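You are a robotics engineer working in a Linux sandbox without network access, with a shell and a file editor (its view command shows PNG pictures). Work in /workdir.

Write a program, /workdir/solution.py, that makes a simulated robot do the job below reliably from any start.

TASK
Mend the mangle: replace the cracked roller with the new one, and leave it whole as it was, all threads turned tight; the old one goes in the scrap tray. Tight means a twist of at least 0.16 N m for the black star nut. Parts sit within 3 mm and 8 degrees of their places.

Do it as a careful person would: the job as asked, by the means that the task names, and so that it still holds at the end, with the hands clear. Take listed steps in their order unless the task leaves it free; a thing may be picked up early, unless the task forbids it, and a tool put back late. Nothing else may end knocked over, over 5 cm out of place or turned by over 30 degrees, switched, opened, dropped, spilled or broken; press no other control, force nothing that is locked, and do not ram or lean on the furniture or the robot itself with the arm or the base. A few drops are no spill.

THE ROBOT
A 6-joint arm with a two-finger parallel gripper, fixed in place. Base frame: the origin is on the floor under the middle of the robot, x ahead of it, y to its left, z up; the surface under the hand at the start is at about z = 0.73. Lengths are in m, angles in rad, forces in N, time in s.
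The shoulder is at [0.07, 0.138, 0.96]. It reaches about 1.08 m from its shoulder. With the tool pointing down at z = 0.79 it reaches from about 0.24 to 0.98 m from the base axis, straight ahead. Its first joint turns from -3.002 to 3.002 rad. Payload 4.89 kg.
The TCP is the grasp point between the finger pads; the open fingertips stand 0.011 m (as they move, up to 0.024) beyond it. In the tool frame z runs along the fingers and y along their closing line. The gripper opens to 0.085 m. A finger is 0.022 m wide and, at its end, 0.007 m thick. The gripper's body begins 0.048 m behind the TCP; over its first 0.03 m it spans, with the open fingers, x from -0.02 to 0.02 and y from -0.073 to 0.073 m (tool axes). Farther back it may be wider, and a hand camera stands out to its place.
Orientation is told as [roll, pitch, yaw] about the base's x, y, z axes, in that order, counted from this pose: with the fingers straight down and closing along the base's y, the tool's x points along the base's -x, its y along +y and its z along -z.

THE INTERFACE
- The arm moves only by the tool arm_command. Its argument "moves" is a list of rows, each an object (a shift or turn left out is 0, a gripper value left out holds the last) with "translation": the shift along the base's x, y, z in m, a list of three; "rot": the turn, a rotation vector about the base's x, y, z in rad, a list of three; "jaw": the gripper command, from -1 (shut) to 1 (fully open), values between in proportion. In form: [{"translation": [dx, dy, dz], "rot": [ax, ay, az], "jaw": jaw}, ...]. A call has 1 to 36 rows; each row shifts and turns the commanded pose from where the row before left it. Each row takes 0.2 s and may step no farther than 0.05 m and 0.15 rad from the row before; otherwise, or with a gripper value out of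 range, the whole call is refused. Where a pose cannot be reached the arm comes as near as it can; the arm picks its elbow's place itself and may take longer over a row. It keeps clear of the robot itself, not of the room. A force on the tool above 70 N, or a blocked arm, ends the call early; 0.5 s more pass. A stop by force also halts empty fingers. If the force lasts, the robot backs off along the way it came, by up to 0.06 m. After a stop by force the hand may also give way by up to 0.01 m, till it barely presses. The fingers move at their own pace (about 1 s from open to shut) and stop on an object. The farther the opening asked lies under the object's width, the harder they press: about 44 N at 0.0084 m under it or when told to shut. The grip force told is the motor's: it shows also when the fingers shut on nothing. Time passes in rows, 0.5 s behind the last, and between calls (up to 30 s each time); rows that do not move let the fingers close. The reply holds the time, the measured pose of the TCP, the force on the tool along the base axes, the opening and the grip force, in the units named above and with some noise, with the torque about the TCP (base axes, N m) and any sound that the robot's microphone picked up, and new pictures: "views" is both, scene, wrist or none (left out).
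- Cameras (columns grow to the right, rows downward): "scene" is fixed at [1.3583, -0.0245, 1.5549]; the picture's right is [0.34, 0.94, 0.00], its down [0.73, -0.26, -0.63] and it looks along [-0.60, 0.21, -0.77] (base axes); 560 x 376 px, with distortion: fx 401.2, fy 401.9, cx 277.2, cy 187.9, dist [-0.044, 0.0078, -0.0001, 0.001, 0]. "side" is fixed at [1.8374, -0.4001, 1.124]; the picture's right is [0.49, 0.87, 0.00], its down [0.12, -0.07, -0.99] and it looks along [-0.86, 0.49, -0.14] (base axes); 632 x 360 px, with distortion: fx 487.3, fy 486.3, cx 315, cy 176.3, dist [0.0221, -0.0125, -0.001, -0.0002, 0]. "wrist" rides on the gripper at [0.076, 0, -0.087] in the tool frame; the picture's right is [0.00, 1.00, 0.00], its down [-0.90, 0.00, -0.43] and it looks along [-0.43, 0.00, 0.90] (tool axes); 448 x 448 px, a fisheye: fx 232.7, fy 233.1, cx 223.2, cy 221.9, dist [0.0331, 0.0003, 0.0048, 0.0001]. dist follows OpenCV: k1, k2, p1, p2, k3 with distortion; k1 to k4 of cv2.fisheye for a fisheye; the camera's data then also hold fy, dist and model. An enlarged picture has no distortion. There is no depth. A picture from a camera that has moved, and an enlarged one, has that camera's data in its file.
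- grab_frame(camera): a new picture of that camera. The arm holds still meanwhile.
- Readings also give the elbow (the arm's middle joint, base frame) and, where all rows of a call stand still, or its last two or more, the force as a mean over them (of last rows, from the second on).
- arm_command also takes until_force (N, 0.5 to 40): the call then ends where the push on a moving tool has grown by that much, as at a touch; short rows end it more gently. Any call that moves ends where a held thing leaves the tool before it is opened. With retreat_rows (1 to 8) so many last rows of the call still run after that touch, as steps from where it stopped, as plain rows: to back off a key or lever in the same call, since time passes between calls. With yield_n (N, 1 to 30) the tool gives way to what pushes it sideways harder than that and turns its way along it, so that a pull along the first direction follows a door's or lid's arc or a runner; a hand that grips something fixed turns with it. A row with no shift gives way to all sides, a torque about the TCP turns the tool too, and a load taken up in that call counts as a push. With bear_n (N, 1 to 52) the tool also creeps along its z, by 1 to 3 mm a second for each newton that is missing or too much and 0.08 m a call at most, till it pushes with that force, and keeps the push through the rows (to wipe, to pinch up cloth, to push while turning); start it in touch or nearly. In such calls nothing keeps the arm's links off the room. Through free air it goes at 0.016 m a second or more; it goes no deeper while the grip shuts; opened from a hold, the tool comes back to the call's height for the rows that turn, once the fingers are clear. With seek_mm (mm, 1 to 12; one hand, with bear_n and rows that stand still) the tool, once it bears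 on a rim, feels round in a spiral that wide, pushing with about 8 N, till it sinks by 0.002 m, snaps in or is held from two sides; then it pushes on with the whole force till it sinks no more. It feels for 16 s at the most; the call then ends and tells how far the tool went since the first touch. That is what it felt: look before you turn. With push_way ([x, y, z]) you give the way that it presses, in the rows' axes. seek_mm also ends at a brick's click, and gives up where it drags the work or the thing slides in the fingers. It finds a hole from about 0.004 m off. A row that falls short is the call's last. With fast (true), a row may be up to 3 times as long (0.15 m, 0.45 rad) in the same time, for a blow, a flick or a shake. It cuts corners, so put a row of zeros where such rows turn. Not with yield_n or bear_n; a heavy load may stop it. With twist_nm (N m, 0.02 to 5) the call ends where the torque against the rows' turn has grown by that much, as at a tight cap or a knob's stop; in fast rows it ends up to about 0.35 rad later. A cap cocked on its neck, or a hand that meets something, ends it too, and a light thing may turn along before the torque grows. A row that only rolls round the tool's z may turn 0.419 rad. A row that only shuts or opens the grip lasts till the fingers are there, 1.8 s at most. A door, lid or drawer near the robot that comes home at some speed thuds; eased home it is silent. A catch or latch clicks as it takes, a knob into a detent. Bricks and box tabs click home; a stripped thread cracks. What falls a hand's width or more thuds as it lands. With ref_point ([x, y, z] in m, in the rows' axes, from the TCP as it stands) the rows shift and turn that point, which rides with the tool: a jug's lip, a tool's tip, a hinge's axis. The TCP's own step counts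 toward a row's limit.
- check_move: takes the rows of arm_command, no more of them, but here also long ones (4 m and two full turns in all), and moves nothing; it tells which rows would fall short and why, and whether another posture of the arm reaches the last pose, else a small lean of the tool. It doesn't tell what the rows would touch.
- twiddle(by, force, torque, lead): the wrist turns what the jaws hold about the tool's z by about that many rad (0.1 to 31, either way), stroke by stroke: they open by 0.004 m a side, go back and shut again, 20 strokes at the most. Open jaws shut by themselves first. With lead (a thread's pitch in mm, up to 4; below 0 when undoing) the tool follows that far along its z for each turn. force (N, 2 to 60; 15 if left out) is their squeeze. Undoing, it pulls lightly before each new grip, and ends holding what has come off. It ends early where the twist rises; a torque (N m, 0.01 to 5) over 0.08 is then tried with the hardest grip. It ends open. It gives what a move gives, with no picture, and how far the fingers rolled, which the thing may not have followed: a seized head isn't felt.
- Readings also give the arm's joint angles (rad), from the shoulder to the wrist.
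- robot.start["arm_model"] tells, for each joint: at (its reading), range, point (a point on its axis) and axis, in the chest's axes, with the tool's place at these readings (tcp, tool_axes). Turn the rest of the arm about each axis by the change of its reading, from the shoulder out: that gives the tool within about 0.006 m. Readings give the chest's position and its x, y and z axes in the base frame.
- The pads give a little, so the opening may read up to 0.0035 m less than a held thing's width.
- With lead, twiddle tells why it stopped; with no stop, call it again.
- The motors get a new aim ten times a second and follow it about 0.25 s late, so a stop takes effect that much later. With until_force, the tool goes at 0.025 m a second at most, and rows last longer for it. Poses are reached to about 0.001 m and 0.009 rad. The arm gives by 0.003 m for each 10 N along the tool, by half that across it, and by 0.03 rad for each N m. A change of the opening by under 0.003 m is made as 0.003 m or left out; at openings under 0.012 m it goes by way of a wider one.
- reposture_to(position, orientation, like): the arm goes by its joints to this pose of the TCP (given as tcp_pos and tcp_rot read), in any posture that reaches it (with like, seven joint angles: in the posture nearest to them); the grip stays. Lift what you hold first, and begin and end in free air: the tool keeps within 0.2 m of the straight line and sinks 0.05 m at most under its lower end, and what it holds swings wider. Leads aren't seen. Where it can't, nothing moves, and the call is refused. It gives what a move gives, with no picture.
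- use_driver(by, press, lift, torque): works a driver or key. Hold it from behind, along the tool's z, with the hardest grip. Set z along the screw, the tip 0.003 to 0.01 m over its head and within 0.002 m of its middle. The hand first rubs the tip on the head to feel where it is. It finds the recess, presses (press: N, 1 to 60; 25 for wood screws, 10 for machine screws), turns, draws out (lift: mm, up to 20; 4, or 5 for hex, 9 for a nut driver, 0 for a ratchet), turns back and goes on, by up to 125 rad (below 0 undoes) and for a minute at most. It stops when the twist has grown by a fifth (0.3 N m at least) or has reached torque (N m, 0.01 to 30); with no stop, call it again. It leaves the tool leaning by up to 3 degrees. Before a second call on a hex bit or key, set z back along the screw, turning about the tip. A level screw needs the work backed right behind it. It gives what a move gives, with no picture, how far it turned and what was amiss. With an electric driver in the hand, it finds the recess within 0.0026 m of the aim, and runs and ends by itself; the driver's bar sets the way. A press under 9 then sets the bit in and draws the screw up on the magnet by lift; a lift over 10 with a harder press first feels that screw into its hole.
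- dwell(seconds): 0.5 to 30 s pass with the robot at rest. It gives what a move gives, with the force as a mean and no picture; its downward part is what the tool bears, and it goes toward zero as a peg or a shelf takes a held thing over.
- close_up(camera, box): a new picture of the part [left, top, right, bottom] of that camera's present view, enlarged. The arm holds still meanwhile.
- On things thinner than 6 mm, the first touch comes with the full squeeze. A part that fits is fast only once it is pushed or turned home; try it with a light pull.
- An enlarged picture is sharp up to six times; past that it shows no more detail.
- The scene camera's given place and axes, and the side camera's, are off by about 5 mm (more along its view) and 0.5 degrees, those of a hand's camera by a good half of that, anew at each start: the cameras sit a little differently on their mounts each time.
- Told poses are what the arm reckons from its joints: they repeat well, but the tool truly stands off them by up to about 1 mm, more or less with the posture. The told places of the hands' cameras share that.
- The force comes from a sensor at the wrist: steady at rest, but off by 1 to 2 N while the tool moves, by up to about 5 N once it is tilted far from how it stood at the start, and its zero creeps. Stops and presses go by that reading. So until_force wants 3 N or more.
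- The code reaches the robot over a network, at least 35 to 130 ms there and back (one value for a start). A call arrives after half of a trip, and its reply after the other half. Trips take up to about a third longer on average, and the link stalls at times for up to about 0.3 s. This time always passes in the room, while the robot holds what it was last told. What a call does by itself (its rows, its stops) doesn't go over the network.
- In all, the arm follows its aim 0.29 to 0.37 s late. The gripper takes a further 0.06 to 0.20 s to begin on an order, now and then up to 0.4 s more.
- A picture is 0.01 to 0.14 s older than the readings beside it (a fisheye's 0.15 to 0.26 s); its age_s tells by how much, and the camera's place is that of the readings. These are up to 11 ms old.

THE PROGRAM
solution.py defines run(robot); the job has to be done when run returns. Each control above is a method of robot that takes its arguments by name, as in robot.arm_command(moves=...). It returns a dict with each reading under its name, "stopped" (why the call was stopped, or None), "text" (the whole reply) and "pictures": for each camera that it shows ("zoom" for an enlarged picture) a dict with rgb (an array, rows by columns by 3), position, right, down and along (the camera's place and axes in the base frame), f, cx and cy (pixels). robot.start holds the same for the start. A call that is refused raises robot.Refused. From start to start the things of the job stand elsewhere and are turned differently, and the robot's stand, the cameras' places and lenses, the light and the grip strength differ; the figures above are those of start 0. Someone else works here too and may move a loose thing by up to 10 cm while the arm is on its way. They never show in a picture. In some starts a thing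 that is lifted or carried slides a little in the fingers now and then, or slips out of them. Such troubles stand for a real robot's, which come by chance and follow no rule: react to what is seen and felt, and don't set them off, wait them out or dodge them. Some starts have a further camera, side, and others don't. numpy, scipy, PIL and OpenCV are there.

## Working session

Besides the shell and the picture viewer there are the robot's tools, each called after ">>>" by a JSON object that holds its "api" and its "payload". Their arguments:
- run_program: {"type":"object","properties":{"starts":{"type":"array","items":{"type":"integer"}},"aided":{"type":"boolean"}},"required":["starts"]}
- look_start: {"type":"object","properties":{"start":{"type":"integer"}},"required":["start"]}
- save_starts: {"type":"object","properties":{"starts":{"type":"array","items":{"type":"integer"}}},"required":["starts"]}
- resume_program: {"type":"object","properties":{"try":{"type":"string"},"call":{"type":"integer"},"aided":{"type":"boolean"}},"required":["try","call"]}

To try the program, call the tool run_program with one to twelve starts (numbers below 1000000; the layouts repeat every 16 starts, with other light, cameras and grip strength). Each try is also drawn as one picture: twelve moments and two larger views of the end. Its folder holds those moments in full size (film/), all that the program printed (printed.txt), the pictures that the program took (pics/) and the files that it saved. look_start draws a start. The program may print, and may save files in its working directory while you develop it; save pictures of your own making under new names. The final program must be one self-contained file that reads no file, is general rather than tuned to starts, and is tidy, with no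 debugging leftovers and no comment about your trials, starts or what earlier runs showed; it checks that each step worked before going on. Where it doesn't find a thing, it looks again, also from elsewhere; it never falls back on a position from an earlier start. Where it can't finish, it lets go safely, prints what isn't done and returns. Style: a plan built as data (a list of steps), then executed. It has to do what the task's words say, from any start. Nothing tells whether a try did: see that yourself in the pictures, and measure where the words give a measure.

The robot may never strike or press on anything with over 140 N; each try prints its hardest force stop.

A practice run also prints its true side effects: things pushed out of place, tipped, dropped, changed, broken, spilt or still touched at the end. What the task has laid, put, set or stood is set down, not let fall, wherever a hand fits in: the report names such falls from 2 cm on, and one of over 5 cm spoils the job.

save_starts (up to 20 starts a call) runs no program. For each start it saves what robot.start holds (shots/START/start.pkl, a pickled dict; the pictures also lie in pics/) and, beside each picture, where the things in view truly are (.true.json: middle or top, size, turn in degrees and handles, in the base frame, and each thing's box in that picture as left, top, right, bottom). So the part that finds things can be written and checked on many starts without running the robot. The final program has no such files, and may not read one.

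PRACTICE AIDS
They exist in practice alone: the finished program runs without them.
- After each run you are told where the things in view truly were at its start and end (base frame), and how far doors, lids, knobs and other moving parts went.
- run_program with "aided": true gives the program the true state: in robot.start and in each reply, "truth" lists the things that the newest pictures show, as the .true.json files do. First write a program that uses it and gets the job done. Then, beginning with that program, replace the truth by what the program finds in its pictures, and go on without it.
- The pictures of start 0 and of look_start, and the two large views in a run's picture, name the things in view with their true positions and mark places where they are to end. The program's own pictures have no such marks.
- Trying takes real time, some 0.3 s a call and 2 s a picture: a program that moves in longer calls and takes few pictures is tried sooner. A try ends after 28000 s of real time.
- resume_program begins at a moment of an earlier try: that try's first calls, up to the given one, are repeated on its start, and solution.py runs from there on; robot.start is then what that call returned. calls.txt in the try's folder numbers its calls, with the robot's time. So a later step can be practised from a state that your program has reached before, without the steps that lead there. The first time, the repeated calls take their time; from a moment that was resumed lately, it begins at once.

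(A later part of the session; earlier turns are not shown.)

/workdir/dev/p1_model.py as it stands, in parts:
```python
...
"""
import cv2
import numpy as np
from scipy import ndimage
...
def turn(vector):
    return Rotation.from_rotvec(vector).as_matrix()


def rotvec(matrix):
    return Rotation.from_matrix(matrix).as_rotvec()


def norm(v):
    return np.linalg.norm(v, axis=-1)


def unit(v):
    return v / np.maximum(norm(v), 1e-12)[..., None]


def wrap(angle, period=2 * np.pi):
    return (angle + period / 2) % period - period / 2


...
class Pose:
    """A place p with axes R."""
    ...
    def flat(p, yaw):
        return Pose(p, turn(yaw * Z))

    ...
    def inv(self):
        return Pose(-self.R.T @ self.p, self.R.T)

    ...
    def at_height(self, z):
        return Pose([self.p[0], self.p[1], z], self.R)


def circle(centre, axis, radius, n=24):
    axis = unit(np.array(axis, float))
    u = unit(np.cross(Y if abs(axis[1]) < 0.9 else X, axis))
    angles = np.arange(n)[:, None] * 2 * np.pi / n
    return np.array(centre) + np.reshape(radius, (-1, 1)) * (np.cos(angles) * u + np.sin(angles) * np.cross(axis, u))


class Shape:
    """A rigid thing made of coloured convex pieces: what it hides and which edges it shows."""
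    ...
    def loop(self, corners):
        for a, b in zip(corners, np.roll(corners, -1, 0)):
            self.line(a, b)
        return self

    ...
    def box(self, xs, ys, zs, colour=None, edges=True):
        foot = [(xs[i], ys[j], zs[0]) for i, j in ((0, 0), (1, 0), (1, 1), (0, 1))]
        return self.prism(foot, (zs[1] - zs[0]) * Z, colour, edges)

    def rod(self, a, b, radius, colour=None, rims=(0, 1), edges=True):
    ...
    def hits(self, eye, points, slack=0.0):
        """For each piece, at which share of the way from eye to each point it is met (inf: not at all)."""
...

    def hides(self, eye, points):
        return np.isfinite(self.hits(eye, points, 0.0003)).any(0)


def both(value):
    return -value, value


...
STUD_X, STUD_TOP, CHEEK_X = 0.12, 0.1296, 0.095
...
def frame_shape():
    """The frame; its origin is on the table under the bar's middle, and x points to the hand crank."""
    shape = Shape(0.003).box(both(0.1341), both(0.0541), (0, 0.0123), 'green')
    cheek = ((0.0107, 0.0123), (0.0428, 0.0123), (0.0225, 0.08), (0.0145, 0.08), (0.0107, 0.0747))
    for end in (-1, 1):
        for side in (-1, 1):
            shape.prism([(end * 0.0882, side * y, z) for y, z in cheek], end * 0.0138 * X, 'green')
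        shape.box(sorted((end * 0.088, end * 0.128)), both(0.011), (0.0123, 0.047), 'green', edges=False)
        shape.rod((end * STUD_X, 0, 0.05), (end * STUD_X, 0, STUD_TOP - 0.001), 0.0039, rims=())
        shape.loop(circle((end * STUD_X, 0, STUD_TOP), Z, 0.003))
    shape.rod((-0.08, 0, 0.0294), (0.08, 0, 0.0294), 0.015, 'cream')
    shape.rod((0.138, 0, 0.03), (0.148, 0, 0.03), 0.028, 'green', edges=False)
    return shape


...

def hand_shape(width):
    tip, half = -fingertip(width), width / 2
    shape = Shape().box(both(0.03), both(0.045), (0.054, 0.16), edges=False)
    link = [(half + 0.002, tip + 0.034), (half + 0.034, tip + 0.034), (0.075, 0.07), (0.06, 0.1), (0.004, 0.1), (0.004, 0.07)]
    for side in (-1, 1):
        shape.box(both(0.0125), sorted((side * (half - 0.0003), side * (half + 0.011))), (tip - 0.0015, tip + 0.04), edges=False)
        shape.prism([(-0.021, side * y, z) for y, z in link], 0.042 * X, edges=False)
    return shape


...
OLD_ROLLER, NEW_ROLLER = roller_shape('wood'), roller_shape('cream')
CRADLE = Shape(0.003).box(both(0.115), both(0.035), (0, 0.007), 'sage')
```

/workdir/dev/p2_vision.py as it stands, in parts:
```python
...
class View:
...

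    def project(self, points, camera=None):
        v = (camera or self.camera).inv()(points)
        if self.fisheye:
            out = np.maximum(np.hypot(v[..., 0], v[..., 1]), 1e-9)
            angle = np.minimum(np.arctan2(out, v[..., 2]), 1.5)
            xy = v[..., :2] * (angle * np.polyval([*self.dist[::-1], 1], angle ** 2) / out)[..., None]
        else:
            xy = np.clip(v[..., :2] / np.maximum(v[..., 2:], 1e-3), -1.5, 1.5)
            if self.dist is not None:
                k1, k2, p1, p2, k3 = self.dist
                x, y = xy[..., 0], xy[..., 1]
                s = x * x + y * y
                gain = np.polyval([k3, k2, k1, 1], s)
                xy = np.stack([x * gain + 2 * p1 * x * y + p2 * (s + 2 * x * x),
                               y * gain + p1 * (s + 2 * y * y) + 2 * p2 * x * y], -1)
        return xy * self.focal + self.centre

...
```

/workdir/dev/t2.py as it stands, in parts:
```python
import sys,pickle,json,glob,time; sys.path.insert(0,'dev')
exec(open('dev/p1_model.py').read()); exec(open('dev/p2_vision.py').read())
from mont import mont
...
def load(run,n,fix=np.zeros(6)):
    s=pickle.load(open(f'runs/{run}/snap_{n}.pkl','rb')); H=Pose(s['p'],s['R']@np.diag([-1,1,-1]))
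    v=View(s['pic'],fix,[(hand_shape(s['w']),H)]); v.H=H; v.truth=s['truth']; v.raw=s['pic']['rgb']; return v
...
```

View /workdir/dev/m.png

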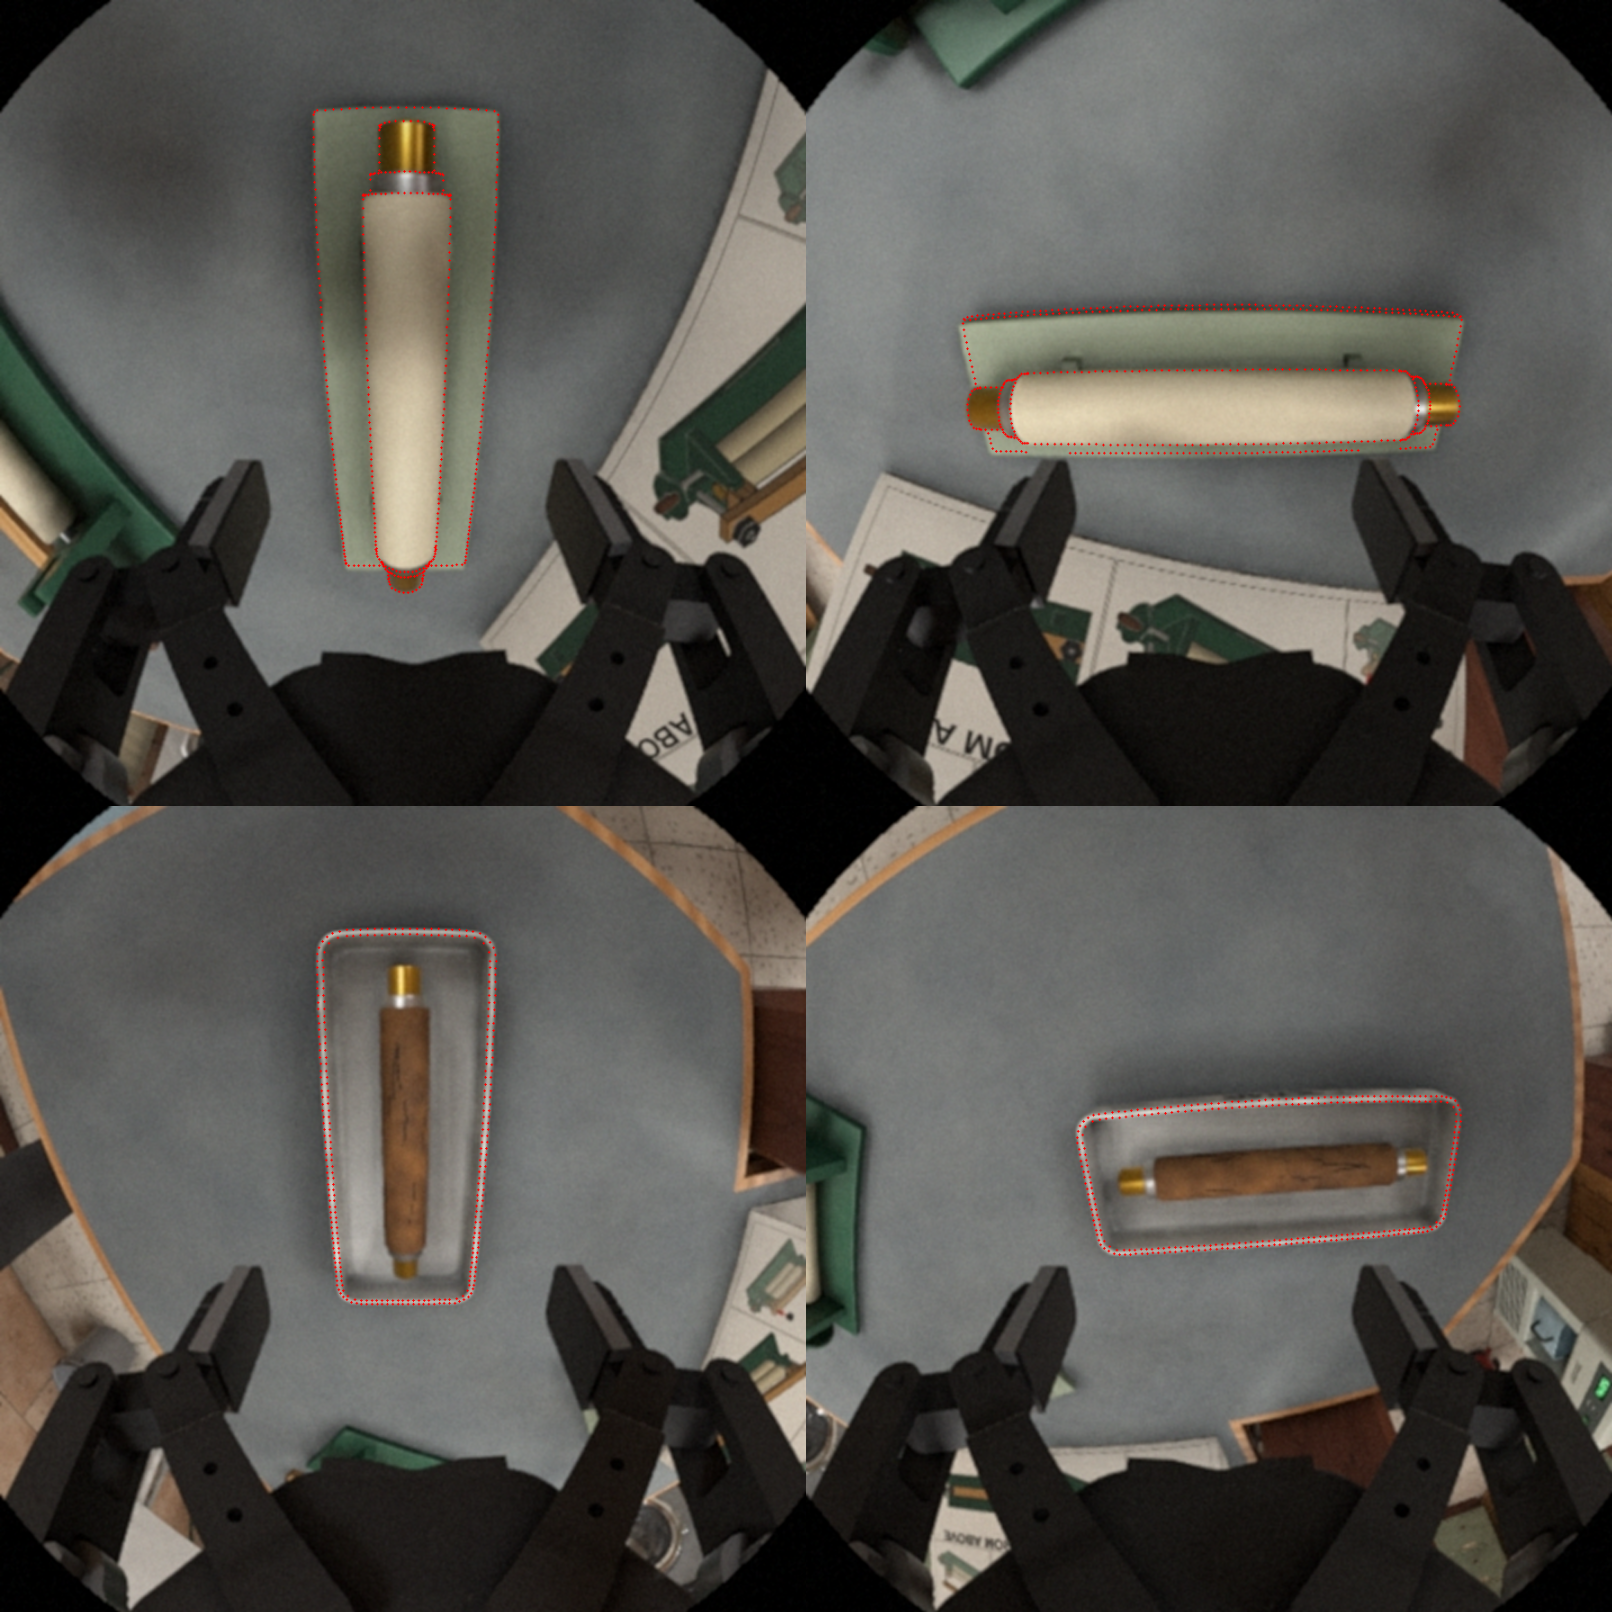

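```bash
cd /workdir; head -c 1500 runs/007_start5/calls.txt; echo; tail -n 5 runs/007_start5/calls.txt | cut -c1-400; ls runs/007_start5/pics | head -8; cat runs/007_start5/pics/$(ls runs/007_start5/pics | grep json | tail -1) | head -c 900; echo; tail -n 75 runs/007_start5/printed.txt | cut -c1-330 | tail -n 70
```

```text
1 2.1 s arm_command
2 3.3 s arm_command
3 3.4 s grab_frame
4 3.4 s close_up
5 4.9 s arm_command
6 6.6 s arm_command
7 6.6 s grab_frame
8 8.1 s arm_command
9 8.1 s grab_frame
10 21.0 s twiddle
11 21.0 s grab_frame
12 34.7 s twiddle
13 34.7 s grab_frame
14 82.7 s twiddle
15 82.7 s grab_frame
16 121.1 s twiddle
17 122.2 s arm_command
18 188.7 s twiddle
19 188.8 s grab_frame
20 241.2 s twiddle
21 241.3 s grab_frame
22 243.3 s arm_command
23 243.4 s grab_frame
24 247.9 s arm_command
25 249.1 s arm_command
26 250.8 s arm_command
27 252.1 s arm_command
28 253.1 s arm_command
29 253.2 s grab_frame
30 254.6 s arm_command
31 256.3 s arm_command
32 257.1 s arm_command
33 260.6 s arm_command
34 261.4 s arm_command
35 262.9 s arm_command
36 263.0 s grab_frame
37 264.6 s arm_command
38 266.2 s arm_command
39 267.1 s arm_command
40 268.1 s dwell
41 268.2 s close_up
42 268.2 s grab_frame
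43 271.3 s arm_command
44 272.4 s dwell
45 272.4 s close_up
46 272.5 s grab_frame
47 275.1 s arm_command
48 276.2 s dwell
49 276.2 s close_up
50 276.3 s grab_frame
51 281.2 s arm_command
52 284.2 s arm_command
53 285.3 s dwell
54 285.3 s close_up
55 285.4 s grab_frame
56 287.6 s arm_command
57 288.7 s dwell
58 288.7 s close_up
59 288.8 s grab_frame
60 290.2 s arm_command
61 291.1 s arm_command
62 292.6 s arm_command
63 293.8 s arm_command
64 294.9 s arm_command
65 296.4 s arm_command
66 297.6 s arm_command
67 298.7 s arm_command
68 300.1 s arm_command
69 301.2 s arm_command
70 302.3 s arm_command
71 303.7 s 
502 932.6 s arm_command
503 933.5 s arm_command
504 935.6 s arm_command
505 936.7 s arm_command
506 936.7 s grab_frame
316_wrist.json
316_wrist.png
331_wrist.json
331_wrist.png
348_wrist.json
348_wrist.png
366_wrist.json
366_wrist.png
{"position": [0.6441, 0.1311, 0.9827], "right": [-0.3873, 0.922, 0.0015], "down": [0.8305, 0.3482, 0.4348], "along": [0.4004, 0.1696, -0.9005], "f": 232.7, "cx": 223.2, "cy": 221.9, "fy": 233.1, "dist": [0.0331, 0.0003, 0.0048, 0.0001], "model": "fisheye", "age_s": 0.208}
stroke [  0.6  -0.2 873. ] [0.007, -0.002, -2.799] F [1.0, -0.2, -0.9] M [-0.03, 0.03, 0.01] w 0.0293  
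     black star nut [0.645, 0.161, 0.845] 52.0 0
     black star nut [0.885, 0.161, 0.853] -84.0 0
stroke [  0.3   0.1 871.8] [0.002, -0.004, -2.801] F [0.7, 0.2, -1.2] M [-0.04, 0.05, 0.02] w 0.03  
     black star nut [0.645, 0.161, 0.845] 52.0 0
     black star nut [0.885, 0.161, 0.852] -44.0 0
stroke [  0.2   0.  870.5] [-0.002, -0.002, -2.799] F [0.1, 0.1, 1.5] M [-0.04, 0.01, 0.01] w 0.03  
stroke [ -0.1  -0.1 868.9] [0.004, -0.004, -2.808] F [0.8, 0.3, 1.7] M [-0.05, 0.07, 0.0] w 0.0293  
stroke [  0.   -0.1 867.1] [0.005, -0.003, -2.801] F [0.0, 0.3, -1.1] M [-0.02, 0.03, 0.01] w 0.0296  
stroke [  0.1   0.1 865.8] [0.003, -0.002, -2.799] F [0.4, -0.1, -0.9] M [0.01, 0.07, 0.02] w 0.03  
stroke [  0.6   0.  865. ] [-0.002, -0.004, -2.806] F [0.5, 0.1, 1.8] M [-0.01, 0.07, 0.03] w 0.0293  
stroke [  0.1  -0.3 863.7] [0.003, -0.002, -2.576] F [1.1, 0.2, -0.3] M [-0.06, 0.05, -0.12] w 0.0296 stopped in row 14: the torque grew by the amount asked; the  
     black star nut [0.645, 0.161, 0.845] 52.0 0
     black star nut [0.885, 0.161, 0.845] -157.0 0
  tight [  0.1   0.1 863.6] [0.0, 0.0, 1.351] F [1.3, -0.1, -1.2] M [-0.01, 0.1, 0.06] w 0.03  
  tight [  0.2   0.1 863.6] [0.0, 0.0, 1.302] F [0.3, 0.2, -0.2] M [-0.02, 0.07, 0.07] w 0.03  
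  tight [  0.2   0.1 863.6] [0.0, 0.0, 1.248] F [0.3, 0.3, -1.1] M [-0.09, 0.02, 0.06] w 0.03  
  tight [  0.2   0.1 863.6] [-0.002, 0.0, 1.199] F [1.4, 0.3, -1.1] M [-0.05, 0.07, 0.07] w 0.03  
  tight [  0.2   0.1 863.6] [-0.002, 0.0, 1.149] F [0.5, -0.3, -0.8] M [-0.01, 0.08, 0.07] w 0.03  
  tight [  0.3   0.1 863.6] [-0.002, 0.0, 1.105] F [0.5, -0.5, -0.9] M [0.03, -0.01, 0.12] w 0.03  
  tight [  0.3   0.1 863.6] [-0.002, 0.0, 1.052] F [0.6, -0.2, -1.0] M [0.01, 0.05, 0.11] w 0.03  
  tight [  0.3   0.1 863.5] [-0.002, 0.0, 1.0] F [0.7, 0.0, -0.8] M [0.06, 0.12, 0.1] w 0.03  
  tight [  0.3   0.1 863.5] [-0.002, 0.001, 0.953] F [0.6, -0.7, -1.2] M [0.12, 0.1, 0.15] w 0.03  
  tight [  0.4   0.  863.5] [-0.002, 0.0, 0.901] F [1.8, -0.9, -1.4] M [-0.04, 0.06, 0.15] w 0.03  
  tight [  0.4   0.  863.5] [-0.002, 0.0, 0.85] F [1.6, -0.5, -1.5] M [-0.09, 0.08, 0.16] w 0.03  
  tight [  0.4   0.  863.5] [-0.002, 0.0, 0.805] F [1.2, -0.5, -1.3] M [0.08, 0.17, 0.18] w 0.03  
  tight [  0.4   0.  863.5] [-0.002, 0.0, 0.754] F [0.9, 0.0, -1.2] M [0.05, 0.08, 0.14] w 0.03  
  tight [  0.4   0.  863.5] [-0.001, 0.0, 0.703] F [-0.1, 0.2, -1.2] M [-0.08, 0.03, 0.19] w 0.03  
  tight [  0.5  -0.1 863.5] [0.001, 0.0, 0.655] F [-0.4, 0.6, -0.7] M [-0.1, 0.01, 0.19] w 0.03  
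  tight [  0.5  -0.1 863.5] [0.0, 0.0, 0.607] F [0.9, 0.1, -1.0] M [-0.11, 0.02, 0.23] w 0.03  
  tight [  0.5  -0.1 863.5] [0.0, 0.0, 0.557] F [1.8, -0.5, -1.4] M [0.05, 0.1, 0.18] w 0.03  
  tight [  0.5  -0.1 863.4] [0.0, 0.0, 0.508] F [1.0, -0.4, -1.6] M [-0.14, 0.0, 0.25] w 0.03  
  tight [  0.5  -0.2 863.4] [0.0, 0.0, 0.457] F [0.6, 0.0, -1.4] M [-0.05, 0.0, 0.23] w 0.03  
  tight [  0.5  -0.2 863.4] [0.0, 0.0, 0.407] F [1.5, -0.1, -1.4] M [0.06, 0.17, 0.22] w 0.03  
  tight [  0.6  -0.2 863.4] [0.0, 0.0, 0.358] F [1.0, -0.4, -1.7] M [0.05, 0.15, 0.26] w 0.03  
  tight [  0.6  -0.3 863.4] [0.0, -0.002, 0.307] F [0.2, -0.2, -1.0] M [0.0, 0.01, 0.2] w 0.03  
  tight [  0.6  -0.3 863.3] [0.0, -0.002, 0.262] F [0.2, -0.2, -1.1] M [-0.03, 0.06, 0.32] w 0.0296  
  tight [  0.6  -0.3 863.3] [0.0, -0.002, 0.206] F [1.0, 0.0, -1.0] M [-0.02, 0.16, 0.29] w 0.0296  
  tight [  0.6  -0.1 863. ] [0.0, -0.002, 0.155] F [0.9, -0.6, -1.5] M [0.06, 0.07, 0.21] w 0.0296  
back [  0.6  -0.1 863. ] [0.0, -0.002, 0.162] F [-0.7, 0.2, -1.1] M [0.14, 0.02, -0.14] w 0.0296  
     black star nut [0.645, 0.161, 0.845] 52.0 0
     black star nut [0.885, 0.161, 0.845] 138.0 0
t: 915.1
tcp_pos: [0.8849, 0.1613, 0.9236]
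tcp_rot: [0.0, -0.002, -0.003]
wrist_force: [1.1, 0.0, -1.1]
moment: [0.01, 0.14, -0.03]
gripper_width: 0.0452
grasp_force: 0.0
joint angles: [0.033, 0.929, 0.0, 0.768, 1.698, 1.571, 0.037]
elbow: [0.4001, 0.0178, 1.2149]
joints allow a turn about the tool's z of: [2.967, -2.967]
chest position: [-0.0001, 0.0001, 0.9602]
chest axes: [[1.0, 0.0, 0.0], [0.0, 1.0, 0.0], [0.0, 0.0, 1.0]]
lift [  1.2   0.4 837.5] [0.001, 0.014, 0.005] F [2.4, 0.6, -8.3] M [-0.03, 0.43, -0.06] w 0.0276  
lift [  1.3   0.4 837.6] [0.001, 0.014, 0.004] F [0.6, -0.1, -16.3] M [-0.02, 0.01, -0.09] w 0.0276  
lift [  1.3   0.4 837.6] [0.001, 0.016, 0.004] F [0.8, -0.4, -26.8] M [-0.03, -0.24, -0.09] w 0.0276  
lift [  1.3   0.9 839.2] [0.002, 0.021, 0.007] F [0.9, 0.1, -32.1] M [0.01, 0.18, -0.03] w 0.0276  
lift [  1.4   0.3 842. ] [0.0, 0.014, 0.007] F [0.6, 0.1, -33.0] M [0.01, 0.33, -0.03] w 0.0276  
lift [  1.3   0.1 855.5] [0.0, 0.012, 0.007] F [0.4, 0.3, -28.1] M [-0.01, 0.19, -0.05] w 0.0276  
     mangle [0.788, 0.16, 0.814] 0.0 0
moved [-48.6   0.2 854.9] [0.0, 0.0, 0.387] F [0.6, 0.1, -32.4] M [-0.04, 0.14, -0.03] w 0.0276  
     mangle [0.736, 0.169, 0.812] 22.0 0
set [-48.    0.6 851.2] [0.002, -0.002, 0.396] F [0.4, -0.1, -32.0] M [-0.01, 0.18, -0.01] w 0.0276  
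set [-48.5   0.1 849.1] [0.002, -0.002, 0.396] F [0.8, -0.3, -32.4] M [0.02, 0.22, -0.01] w 0.0276  
set [-49.3  -0.4 846.6] [0.002, -0.002, 0.396] F [0.9, 0.3, -32.5] M [-0.07, 0.25, -0.02] w 0.0276  
set [-49.   -0.2 844.6] [0.002, -0.002, 0.396] F [0.5, 0.3, -32.3] M [-0.07, 0.2, -0.03] w 0.0276  
set [-47.9   0.1 840.6] [0.002, -0.003, 0.396] F [1.0, -0.2, -31.9] M [-0.01, 0.21, -0.03] w 0.0276  
set [-49.1  -0.1 838.5] [0.0, -0.005, 0.396] F [-0.8, 0.5, -29.1] M [-0.02, 0.04, 0.0] w 0.0276  
     mangle [0.736, 0.169, 0.795] 23.0 0
```

```bash
cd /workdir; python3 - <<'E'
import pickle,json,glob,numpy as np
np.set_printoptions(precision=3,suppress=True,linewidth=170)
for s in range(16):
    st=pickle.load(open(f'shots/{s}/start.pkl','rb')); T={}
    for f in glob.glob(f'shots/{s}/pics/*.true.json'):
        for t in json.load(open(f))['things']:
            if 'centre' in t: T[t['name']]=t
    def f(n): 
        if n not in T: return '-'
        c=np.array(T[n]['centre']); return '%s y%d r%.2f'%(c[:2],T[n].get('yaw',0),np.hypot(c[0]-.06,c[1]))
    print(s,np.round(st['tcp_pos'],2),np.round(st['tcp_rot'],2),list(st['pictures']),'| M',f('mangle'),'| N',f('new roller'),'| T',f('scrap tray'),'| W',f('airer winch crank'))
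print(st.keys()); print(st['arm_model']); print(st['text'][:1500])
E
```

```text
0 [0.55 0.1  1.05] [0. 0. 0.] ['scene', 'wrist', 'side'] | M [0.951 0.149] y20 r0.90 | N [0.885 0.344] y6 r0.89 | T [0.557 0.166] y3 r0.52 | W [0.68  0.499] y0 r0.80
1 [ 0.11 -0.55  1.12] [-0.  0.  0.] ['scene', 'wrist', 'side'] | M [ 0.441 -0.433] y-173 r0.58 | N [ 0.658 -0.511] y-136 r0.79 | T - | W -
2 [ 0.43 -0.08  1.07] [0. 0. 0.] ['scene', 'wrist', 'side'] | M [0.758 0.091] y-54 r0.70 | N [0.812 0.298] y-65 r0.81 | T - | W -
3 [0.41 0.27 1.14] [0. 0. 0.] ['scene', 'wrist', 'side'] | M [0.966 0.053] y10 r0.91 | N [0.913 0.235] y-10 r0.88 | T - | W [0.68  0.399] y0 r0.74
4 [0.27 0.37 1.13] [ 0.  0. -0.] ['scene', 'wrist', 'side'] | M [0.709 0.163] y-64 r0.67 | N [0.852 0.302] y-38 r0.85 | T - | W -
5 [0.32 0.31 1.11] [ 0. -0.  0.] ['scene', 'wrist', 'side'] | M [0.787 0.152] y0 r0.74 | N [0.882 0.385] y-31 r0.91 | T - | W -
6 [0.52 0.28 1.12] [ 0. -0.  0.] ['scene', 'wrist', 'side'] | M [0.498 0.638] y32 r0.77 | N [0.472 0.83 ] y3 r0.93 | T - | W -
7 [ 0.17 -0.49  1.07] [0. 0. 0.] ['scene', 'wrist', 'side'] | M [ 0.387 -0.575] y-141 r0.66 | N [ 0.603 -0.668] y-138 r0.86 | T - | W -
8 [0.4  0.33 1.14] [0. 0. 0.] ['scene', 'wrist', 'side'] | M [ 0.878 -0.037] y-29 r0.82 | N [0.855 0.153] y-8 r0.81 | T - | W [0.68  0.349] y0 r0.71
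9 [0.43 0.36 1.14] [-0.  0.  0.] ['scene', 'wrist', 'side'] | M [ 0.931 -0.038] y15 r0.87 | N [0.95  0.178] y24 r0.91 | T - | W [0.73  0.349] y0 r0.76
10 [ 0.37 -0.43  1.09] [0. 0. 0.] ['scene', 'wrist', 'side'] | M [ 0.364 -0.558] y-156 r0.64 | N [ 0.577 -0.63 ] y-155 r0.81 | T - | W -
11 [0.43 0.25 1.11] [0. 0. 0.] ['scene', 'wrist', 'side'] | M [0.906 0.028] y-17 r0.85 | N [0.872 0.241] y3 r0.85 | T [0.539 0.098] y-7 r0.49 | W [0.68  0.399] y0 r0.74
12 [ 0.39 -0.18  1.11] [0. 0. 0.] ['scene', 'wrist', 'side'] | M [ 0.9   -0.066] y-13 r0.84 | N [0.912 0.18 ] y9 r0.87 | T [0.542 0.025] y-20 r0.48 | W -
13 [0.34 0.44 1.09] [0. 0. 0.] ['scene', 'wrist', 'side'] | M [0.72  0.411] y1 r0.78 | N [0.661 0.692] y10 r0.92 | T [0.31  0.526] y-21 r0.58 | W [0.43  0.849] y0 r0.93
14 [ 0.4  -0.24  1.14] [0. 0. 0.] ['scene', 'wrist', 'side'] | M [ 0.476 -0.637] y-74 r0.76 | N [ 0.678 -0.54 ] y-82 r0.82 | T [ 0.553 -0.214] y-105 r0.54 | W -
15 [ 0.19 -0.42  1.09] [-0.  0.  0.] ['scene', 'wrist', 'side'] | M [ 0.452 -0.589] y-86 r0.71 | N [ 0.666 -0.452] y-98 r0.76 | T - | W -
dict_keys(['stopped', 'text', 't', 'tcp_pos', 'tcp_rot', 'wrist_force', 'moment', 'gripper_width', 'grasp_force', 'joint angles', 'elbow', 'chest position', 'chest axes', 'pictures', 'arm_model'])
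{'at': [-1.58493, -0.1686, 0.0, 1.8607, 1.69349, 1.5708, -1.58546], 'range': [[-2.96706, 2.96706], [-1.65806, 1.95477], [0.0, 0.0], [0.03491, 2.86234], [-1.15192, 4.76475], [-2.96706, 2.96706], [-3.05433, 3.05433]], 'point': [[0.06, 0.0, 0.0], [0.198, -0.002, 0.0], [0.198, -0.002, 0.0], [0.068, 0.0712, 0.419], [0.0625, -0.3179, 0.3716], [0.1895, -0.3197, 0.3716], [0.1881, -0.4198, 0.2717]], 'axis': [[0.0, 0.0, 1.0], [0.9999, -0.0142, 0.0], [0.0, 0.0, 0.0], [0.9999, -0.0142, 0.0], [-0.9999, 0.0142, 0.0], [0.0142, 0.9999, -0.0014], [-0.0001, -0.0014, -1.0]], 'slides': [False, False, False, False, False, False, False], 'tcp': [0.188, -0.42, 0.1297], 'tool_axes': [[-1.0, -0.0004, 0.0001], [-0.0004, 1.0, -0.0014], [-0.0001, -0.0014, -1.0]]}
t: 0.0
tcp_pos: [0.188, -0.42, 1.0897]
tcp_rot: [-0.002, 0.0, 0.0]
wrist_force: [0.2, 0.0, -0.2]
moment: [-0.01, 0.03, 0.0]
gripper_width: 0.0853
grasp_force: 0.3
joint angles: [-1.585, -0.169, 0.0, 1.861, 1.693, 1.571, -1.585]
elbow: [0.068, 0.071, 1.3792]
chest position: [0.0001, -0.0, 0.9601]
chest axes: [[1.0, 0.0, 0.0], [0.0, 1.0, 0.0], [0.0, 0.0, 1.0]]
```

```bash
cd /workdir; python3 - <<'E'
s=open('dev/p1_model.py').read()
s=s.replace('''    """The frame; its origin is on the table under the bar's middle, and x points to the hand crank."""''','''    """The frame; its origin is on the table under the bar's middle. Room for the crank is kept at both ends."""''')
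s=s.replace('''        shape.loop(circle((end * STUD_X, 0, STUD_TOP), Z, 0.003))
    shape.rod((-0.08, 0, 0.0294), (0.08, 0, 0.0294), 0.015, 'cream')
    shape.rod((0.138, 0, 0.03), (0.148, 0, 0.03), 0.028, 'green', edges=False)
    return shape
''','''        shape.loop(circle((end * STUD_X, 0, STUD_TOP), Z, 0.003))
        shape.rod((end * 0.138, 0, 0.03), (end * 0.148, 0, 0.03), 0.028, edges=False)
        shape.rod((end * 0.148, 0, 0.03), (end * 0.18, 0, 0.03), 0.02, edges=False)
    return shape.rod((-0.08, 0, 0.0294), (0.08, 0, 0.0294), 0.015, 'cream')
''')
s=s.replace('''    def hides(self, eye, points):
        return np.isfinite(self.hits(eye, points, 0.0003)).any(0)
''','''    def hides(self, eye, points):
        return np.isfinite(self.hits(eye, points, 0.0003)).any(0)

    def gap(self, points):
        """About how near the nearest of the points comes."""
        return min((points @ planes[:, :3].T + planes[:, 3]).max(1).min() for planes, _ in self.pieces)
''')
s=s.replace('''    shape = Shape().box(both(0.03), both(0.045), (0.054, 0.16), edges=False)
''','''    shape = Shape().box(both(0.03), both(0.045), (0.054, 0.16), edges=False)
    if camera:
        shape.box((-0.105, -0.03), both(0.025), (0.06, 0.13), edges=False)
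''').replace("def hand_shape(width):","def hand_shape(width, camera=False):")
s=s.replace("(0, 0.007), 'sage')","(0, 0.005), 'sage')")
open('dev/p1_model.py','w').write(s)
s=open('dev/p2_vision.py').read()
s=s.replace('''    def project(self, points, camera=None):''','''    def past(self, blockers):
        """The same view with more things in the way."""
        view = copy.copy(self)
        view.blockers = self.blockers + list(blockers)
        return view

    def project(self, points, camera=None):''')
open('dev/p2_vision.py','w').write(s)
s=open('dev/p1_model.py').read()
s=s.replace('import cv2\n','import copy\n\nimport cv2\n')
open('dev/p1_model.py','w').write(s)
E
cat > dev/p3_arm.py <<'E'


# ---------------------------------------------------------------- the arm

SHOULDER = np.array([0.06, 0.0, 0.96])
LONGEST = 0.805  # the most that the arm is stretched, from shoulder to wrist
SPIN = 2.8  # how far the wrist is rolled to either side
TRAVEL = 0.905  # at this height the hand and its load clear the mangle


class Trouble(Exception):
    """Something did not work out; the step is tried anew."""


def posture(hand):
    """The way that the arm points and how far it is stretched when the hand has this pose."""
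    wrist = hand(0.242 * Z) - SHOULDER
    heading = np.arctan2(wrist[1], wrist[0]) - np.arcsin(min(0.134 / norm(wrist[:2]), 1))
    side = turn(heading * Z) @ Y
    return heading, norm(wrist - 0.134 * side - 0.1 * unit(np.cross(side, hand.R[:, 2])))


def spin_of(hand):
    return wrap(posture(hand)[0] - hand.yaw)


def upright(place, spin):
    return Pose.flat(place, posture(Pose(place))[0] - spin)


def within_reach(hand, pivot=None):
    """The hand's pose, leaned outward about pivot as little as the arm's length needs."""
    pivot = Pose(hand.p if pivot is None else pivot)
    side = turn(posture(hand)[0] * Z) @ Y
    for angle in np.arange(0, 0.6, 0.01):
        leaned = Pose(pivot.p, turn(-angle * side)) * pivot.inv() * hand
        if posture(leaned)[1] <= LONGEST:
            return leaned
    raise Trouble('the place is out of reach')


def outward(place):
    return unit((place - SHOULDER) * [1, 1, 0])


def radius_of(place):
    return norm((place - SHOULDER)[..., :2])


class Arm:
    """Moves the hand to poses. hand is its measured pose, aim the pose that it was last sent to."""

    def __init__(self, robot):
        self.robot = robot
        self.read(robot.start)
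        self.aim = self.hand

    def read(self, reply):
        self.hand = Pose(reply['tcp_pos'], Rotation.from_euler('xyz', reply['tcp_rot']).as_matrix())
        self.width, self.spin = reply['gripper_width'], reply['joint angles'][-1]
        self.force, self.twist = np.array(reply['wrist_force']), reply['moment'][2]
        self.stopped = reply['stopped']

    def send(self, rows, **options):
        """Runs rows and tells whether all of them ran."""
        for first in range(0, len(rows), 36):
            batch = rows[first:first + 36]
            self.reply = self.robot.arm_command(moves=batch, **options)
            self.read(self.reply)
            for row in batch:
                self.aim = Pose(self.aim.p + row.get('translation', 0), turn(row.get('rot', 0 * Z)) @ self.aim.R)
            if self.stopped:
                self.aim = self.hand
                return False
        return True

    def rows(self, poses, step, swivel=0.14):
        rows, last = [], self.aim
        for pose in poses:
            shift, spin = pose.p - last.p, rotvec(pose.R @ last.R.T)
            count = int(np.ceil(max(norm(shift) / step, norm(spin) / swivel, 1e-6)))
            rows += [dict(translation=(shift / count).tolist(), rot=(spin / count).tolist())] * count
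            last = pose
        return rows

    def go(self, *poses, step=0.04):
        """Moves through free air."""
        if not self.send(self.rows(poses, step)):
            raise Trouble(f'the arm was stopped ({self.stopped})')
        miss = np.r_[self.hand.p - self.aim.p, rotvec(self.hand.R @ self.aim.R.T)]
        share = 0.3 if norm(miss[:3]) < 0.003 and norm(miss[3:]) < 0.03 else 1
        self.aim = Pose(self.aim.p + share * miss[:3], turn(share * miss[3:]) @ self.aim.R)

    def travel(self, goal, height=TRAVEL):
        """Goes up, across and down to goal, with the wrist kept inside its range."""
        start, path = self.aim, []
        spins = self.spin, spin_of(goal)
        if norm((goal.p - start.p)[:2]) > 0.008 or abs(spins[1] - spins[0]) > 0.08:
            a, b = (pose.at_height(max(pose.p[2], height)) for pose in (start, goal))
            count = int(np.ceil(max(norm(b.p - a.p) / 0.038, abs(b.yaw - a.yaw + wrap(spins[1] - spins[0]) * 0) * 0,
                                    abs(posture(b)[0] - spins[1] - posture(a)[0] + spins[0]) / 0.13, 1)))
            for share in np.linspace(0, 1, count + 1)[int(start.p[2] >= height - 0.002):]:
                place = Pose(a.p + share * (b.p - a.p), turn(a.lean + share * (b.lean - a.lean)))
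                path.append(within_reach(place * Pose.flat(0 * Z, posture(place)[0] - np.interp(share, (0, 1), spins))))
        self.go(*path, *([] if path and goal.p[2] >= height else [goal]))

    def feel(self, goal, force=6, step=0.003):
        """Creeps toward goal and tells whether it met something on the way."""
        return not self.send(self.rows([goal], step), until_force=force)

    def rise(self, height=TRAVEL):
        if self.aim.p[2] < height:
            self.go(within_reach(self.aim.at_height(height)))

    def jaws(self, width):
        self.send([dict(jaw=float(np.clip(width / 0.0425 - 1, -1, 1)))])

    def roll(self, spin, lead=0.0, step=0.4, **options):
        """Rolls the wrist to spin, following a thread of this lead, and tells whether it got there."""
        angle = self.spin - spin
        count = int(np.ceil(max(abs(angle) / step, 1e-6)))
        row = dict(rot=(self.aim.R[:, 2] * angle / count).tolist(), translation=[0, 0, lead * angle / count / (2 * np.pi)])
        return self.send([row] * count, **options)

    def picture(self):
        self.send([dict(translation=[0, 0, 0])], views='wrist')
        return self.reply['pictures']['wrist']
E
python3 - <<'E'
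s=open('/workdir/dev/p3_arm.py').read()
s=s.replace('''            count = int(np.ceil(max(norm(b.p - a.p) / 0.038, abs(b.yaw - a.yaw + wrap(spins[1] - spins[0]) * 0) * 0,
                                    abs(posture(b)[0] - spins[1] - posture(a)[0] + spins[0]) / 0.13, 1)))
''','''            swivel = posture(b)[0] - spins[1] - posture(a)[0] + spins[0]
            count = int(np.ceil(max(norm(b.p - a.p) / 0.038, abs(swivel) / 0.125, 1)))
''')
open('/workdir/dev/p3_arm.py','w').write(s)
E
```

```text
(no output)
```

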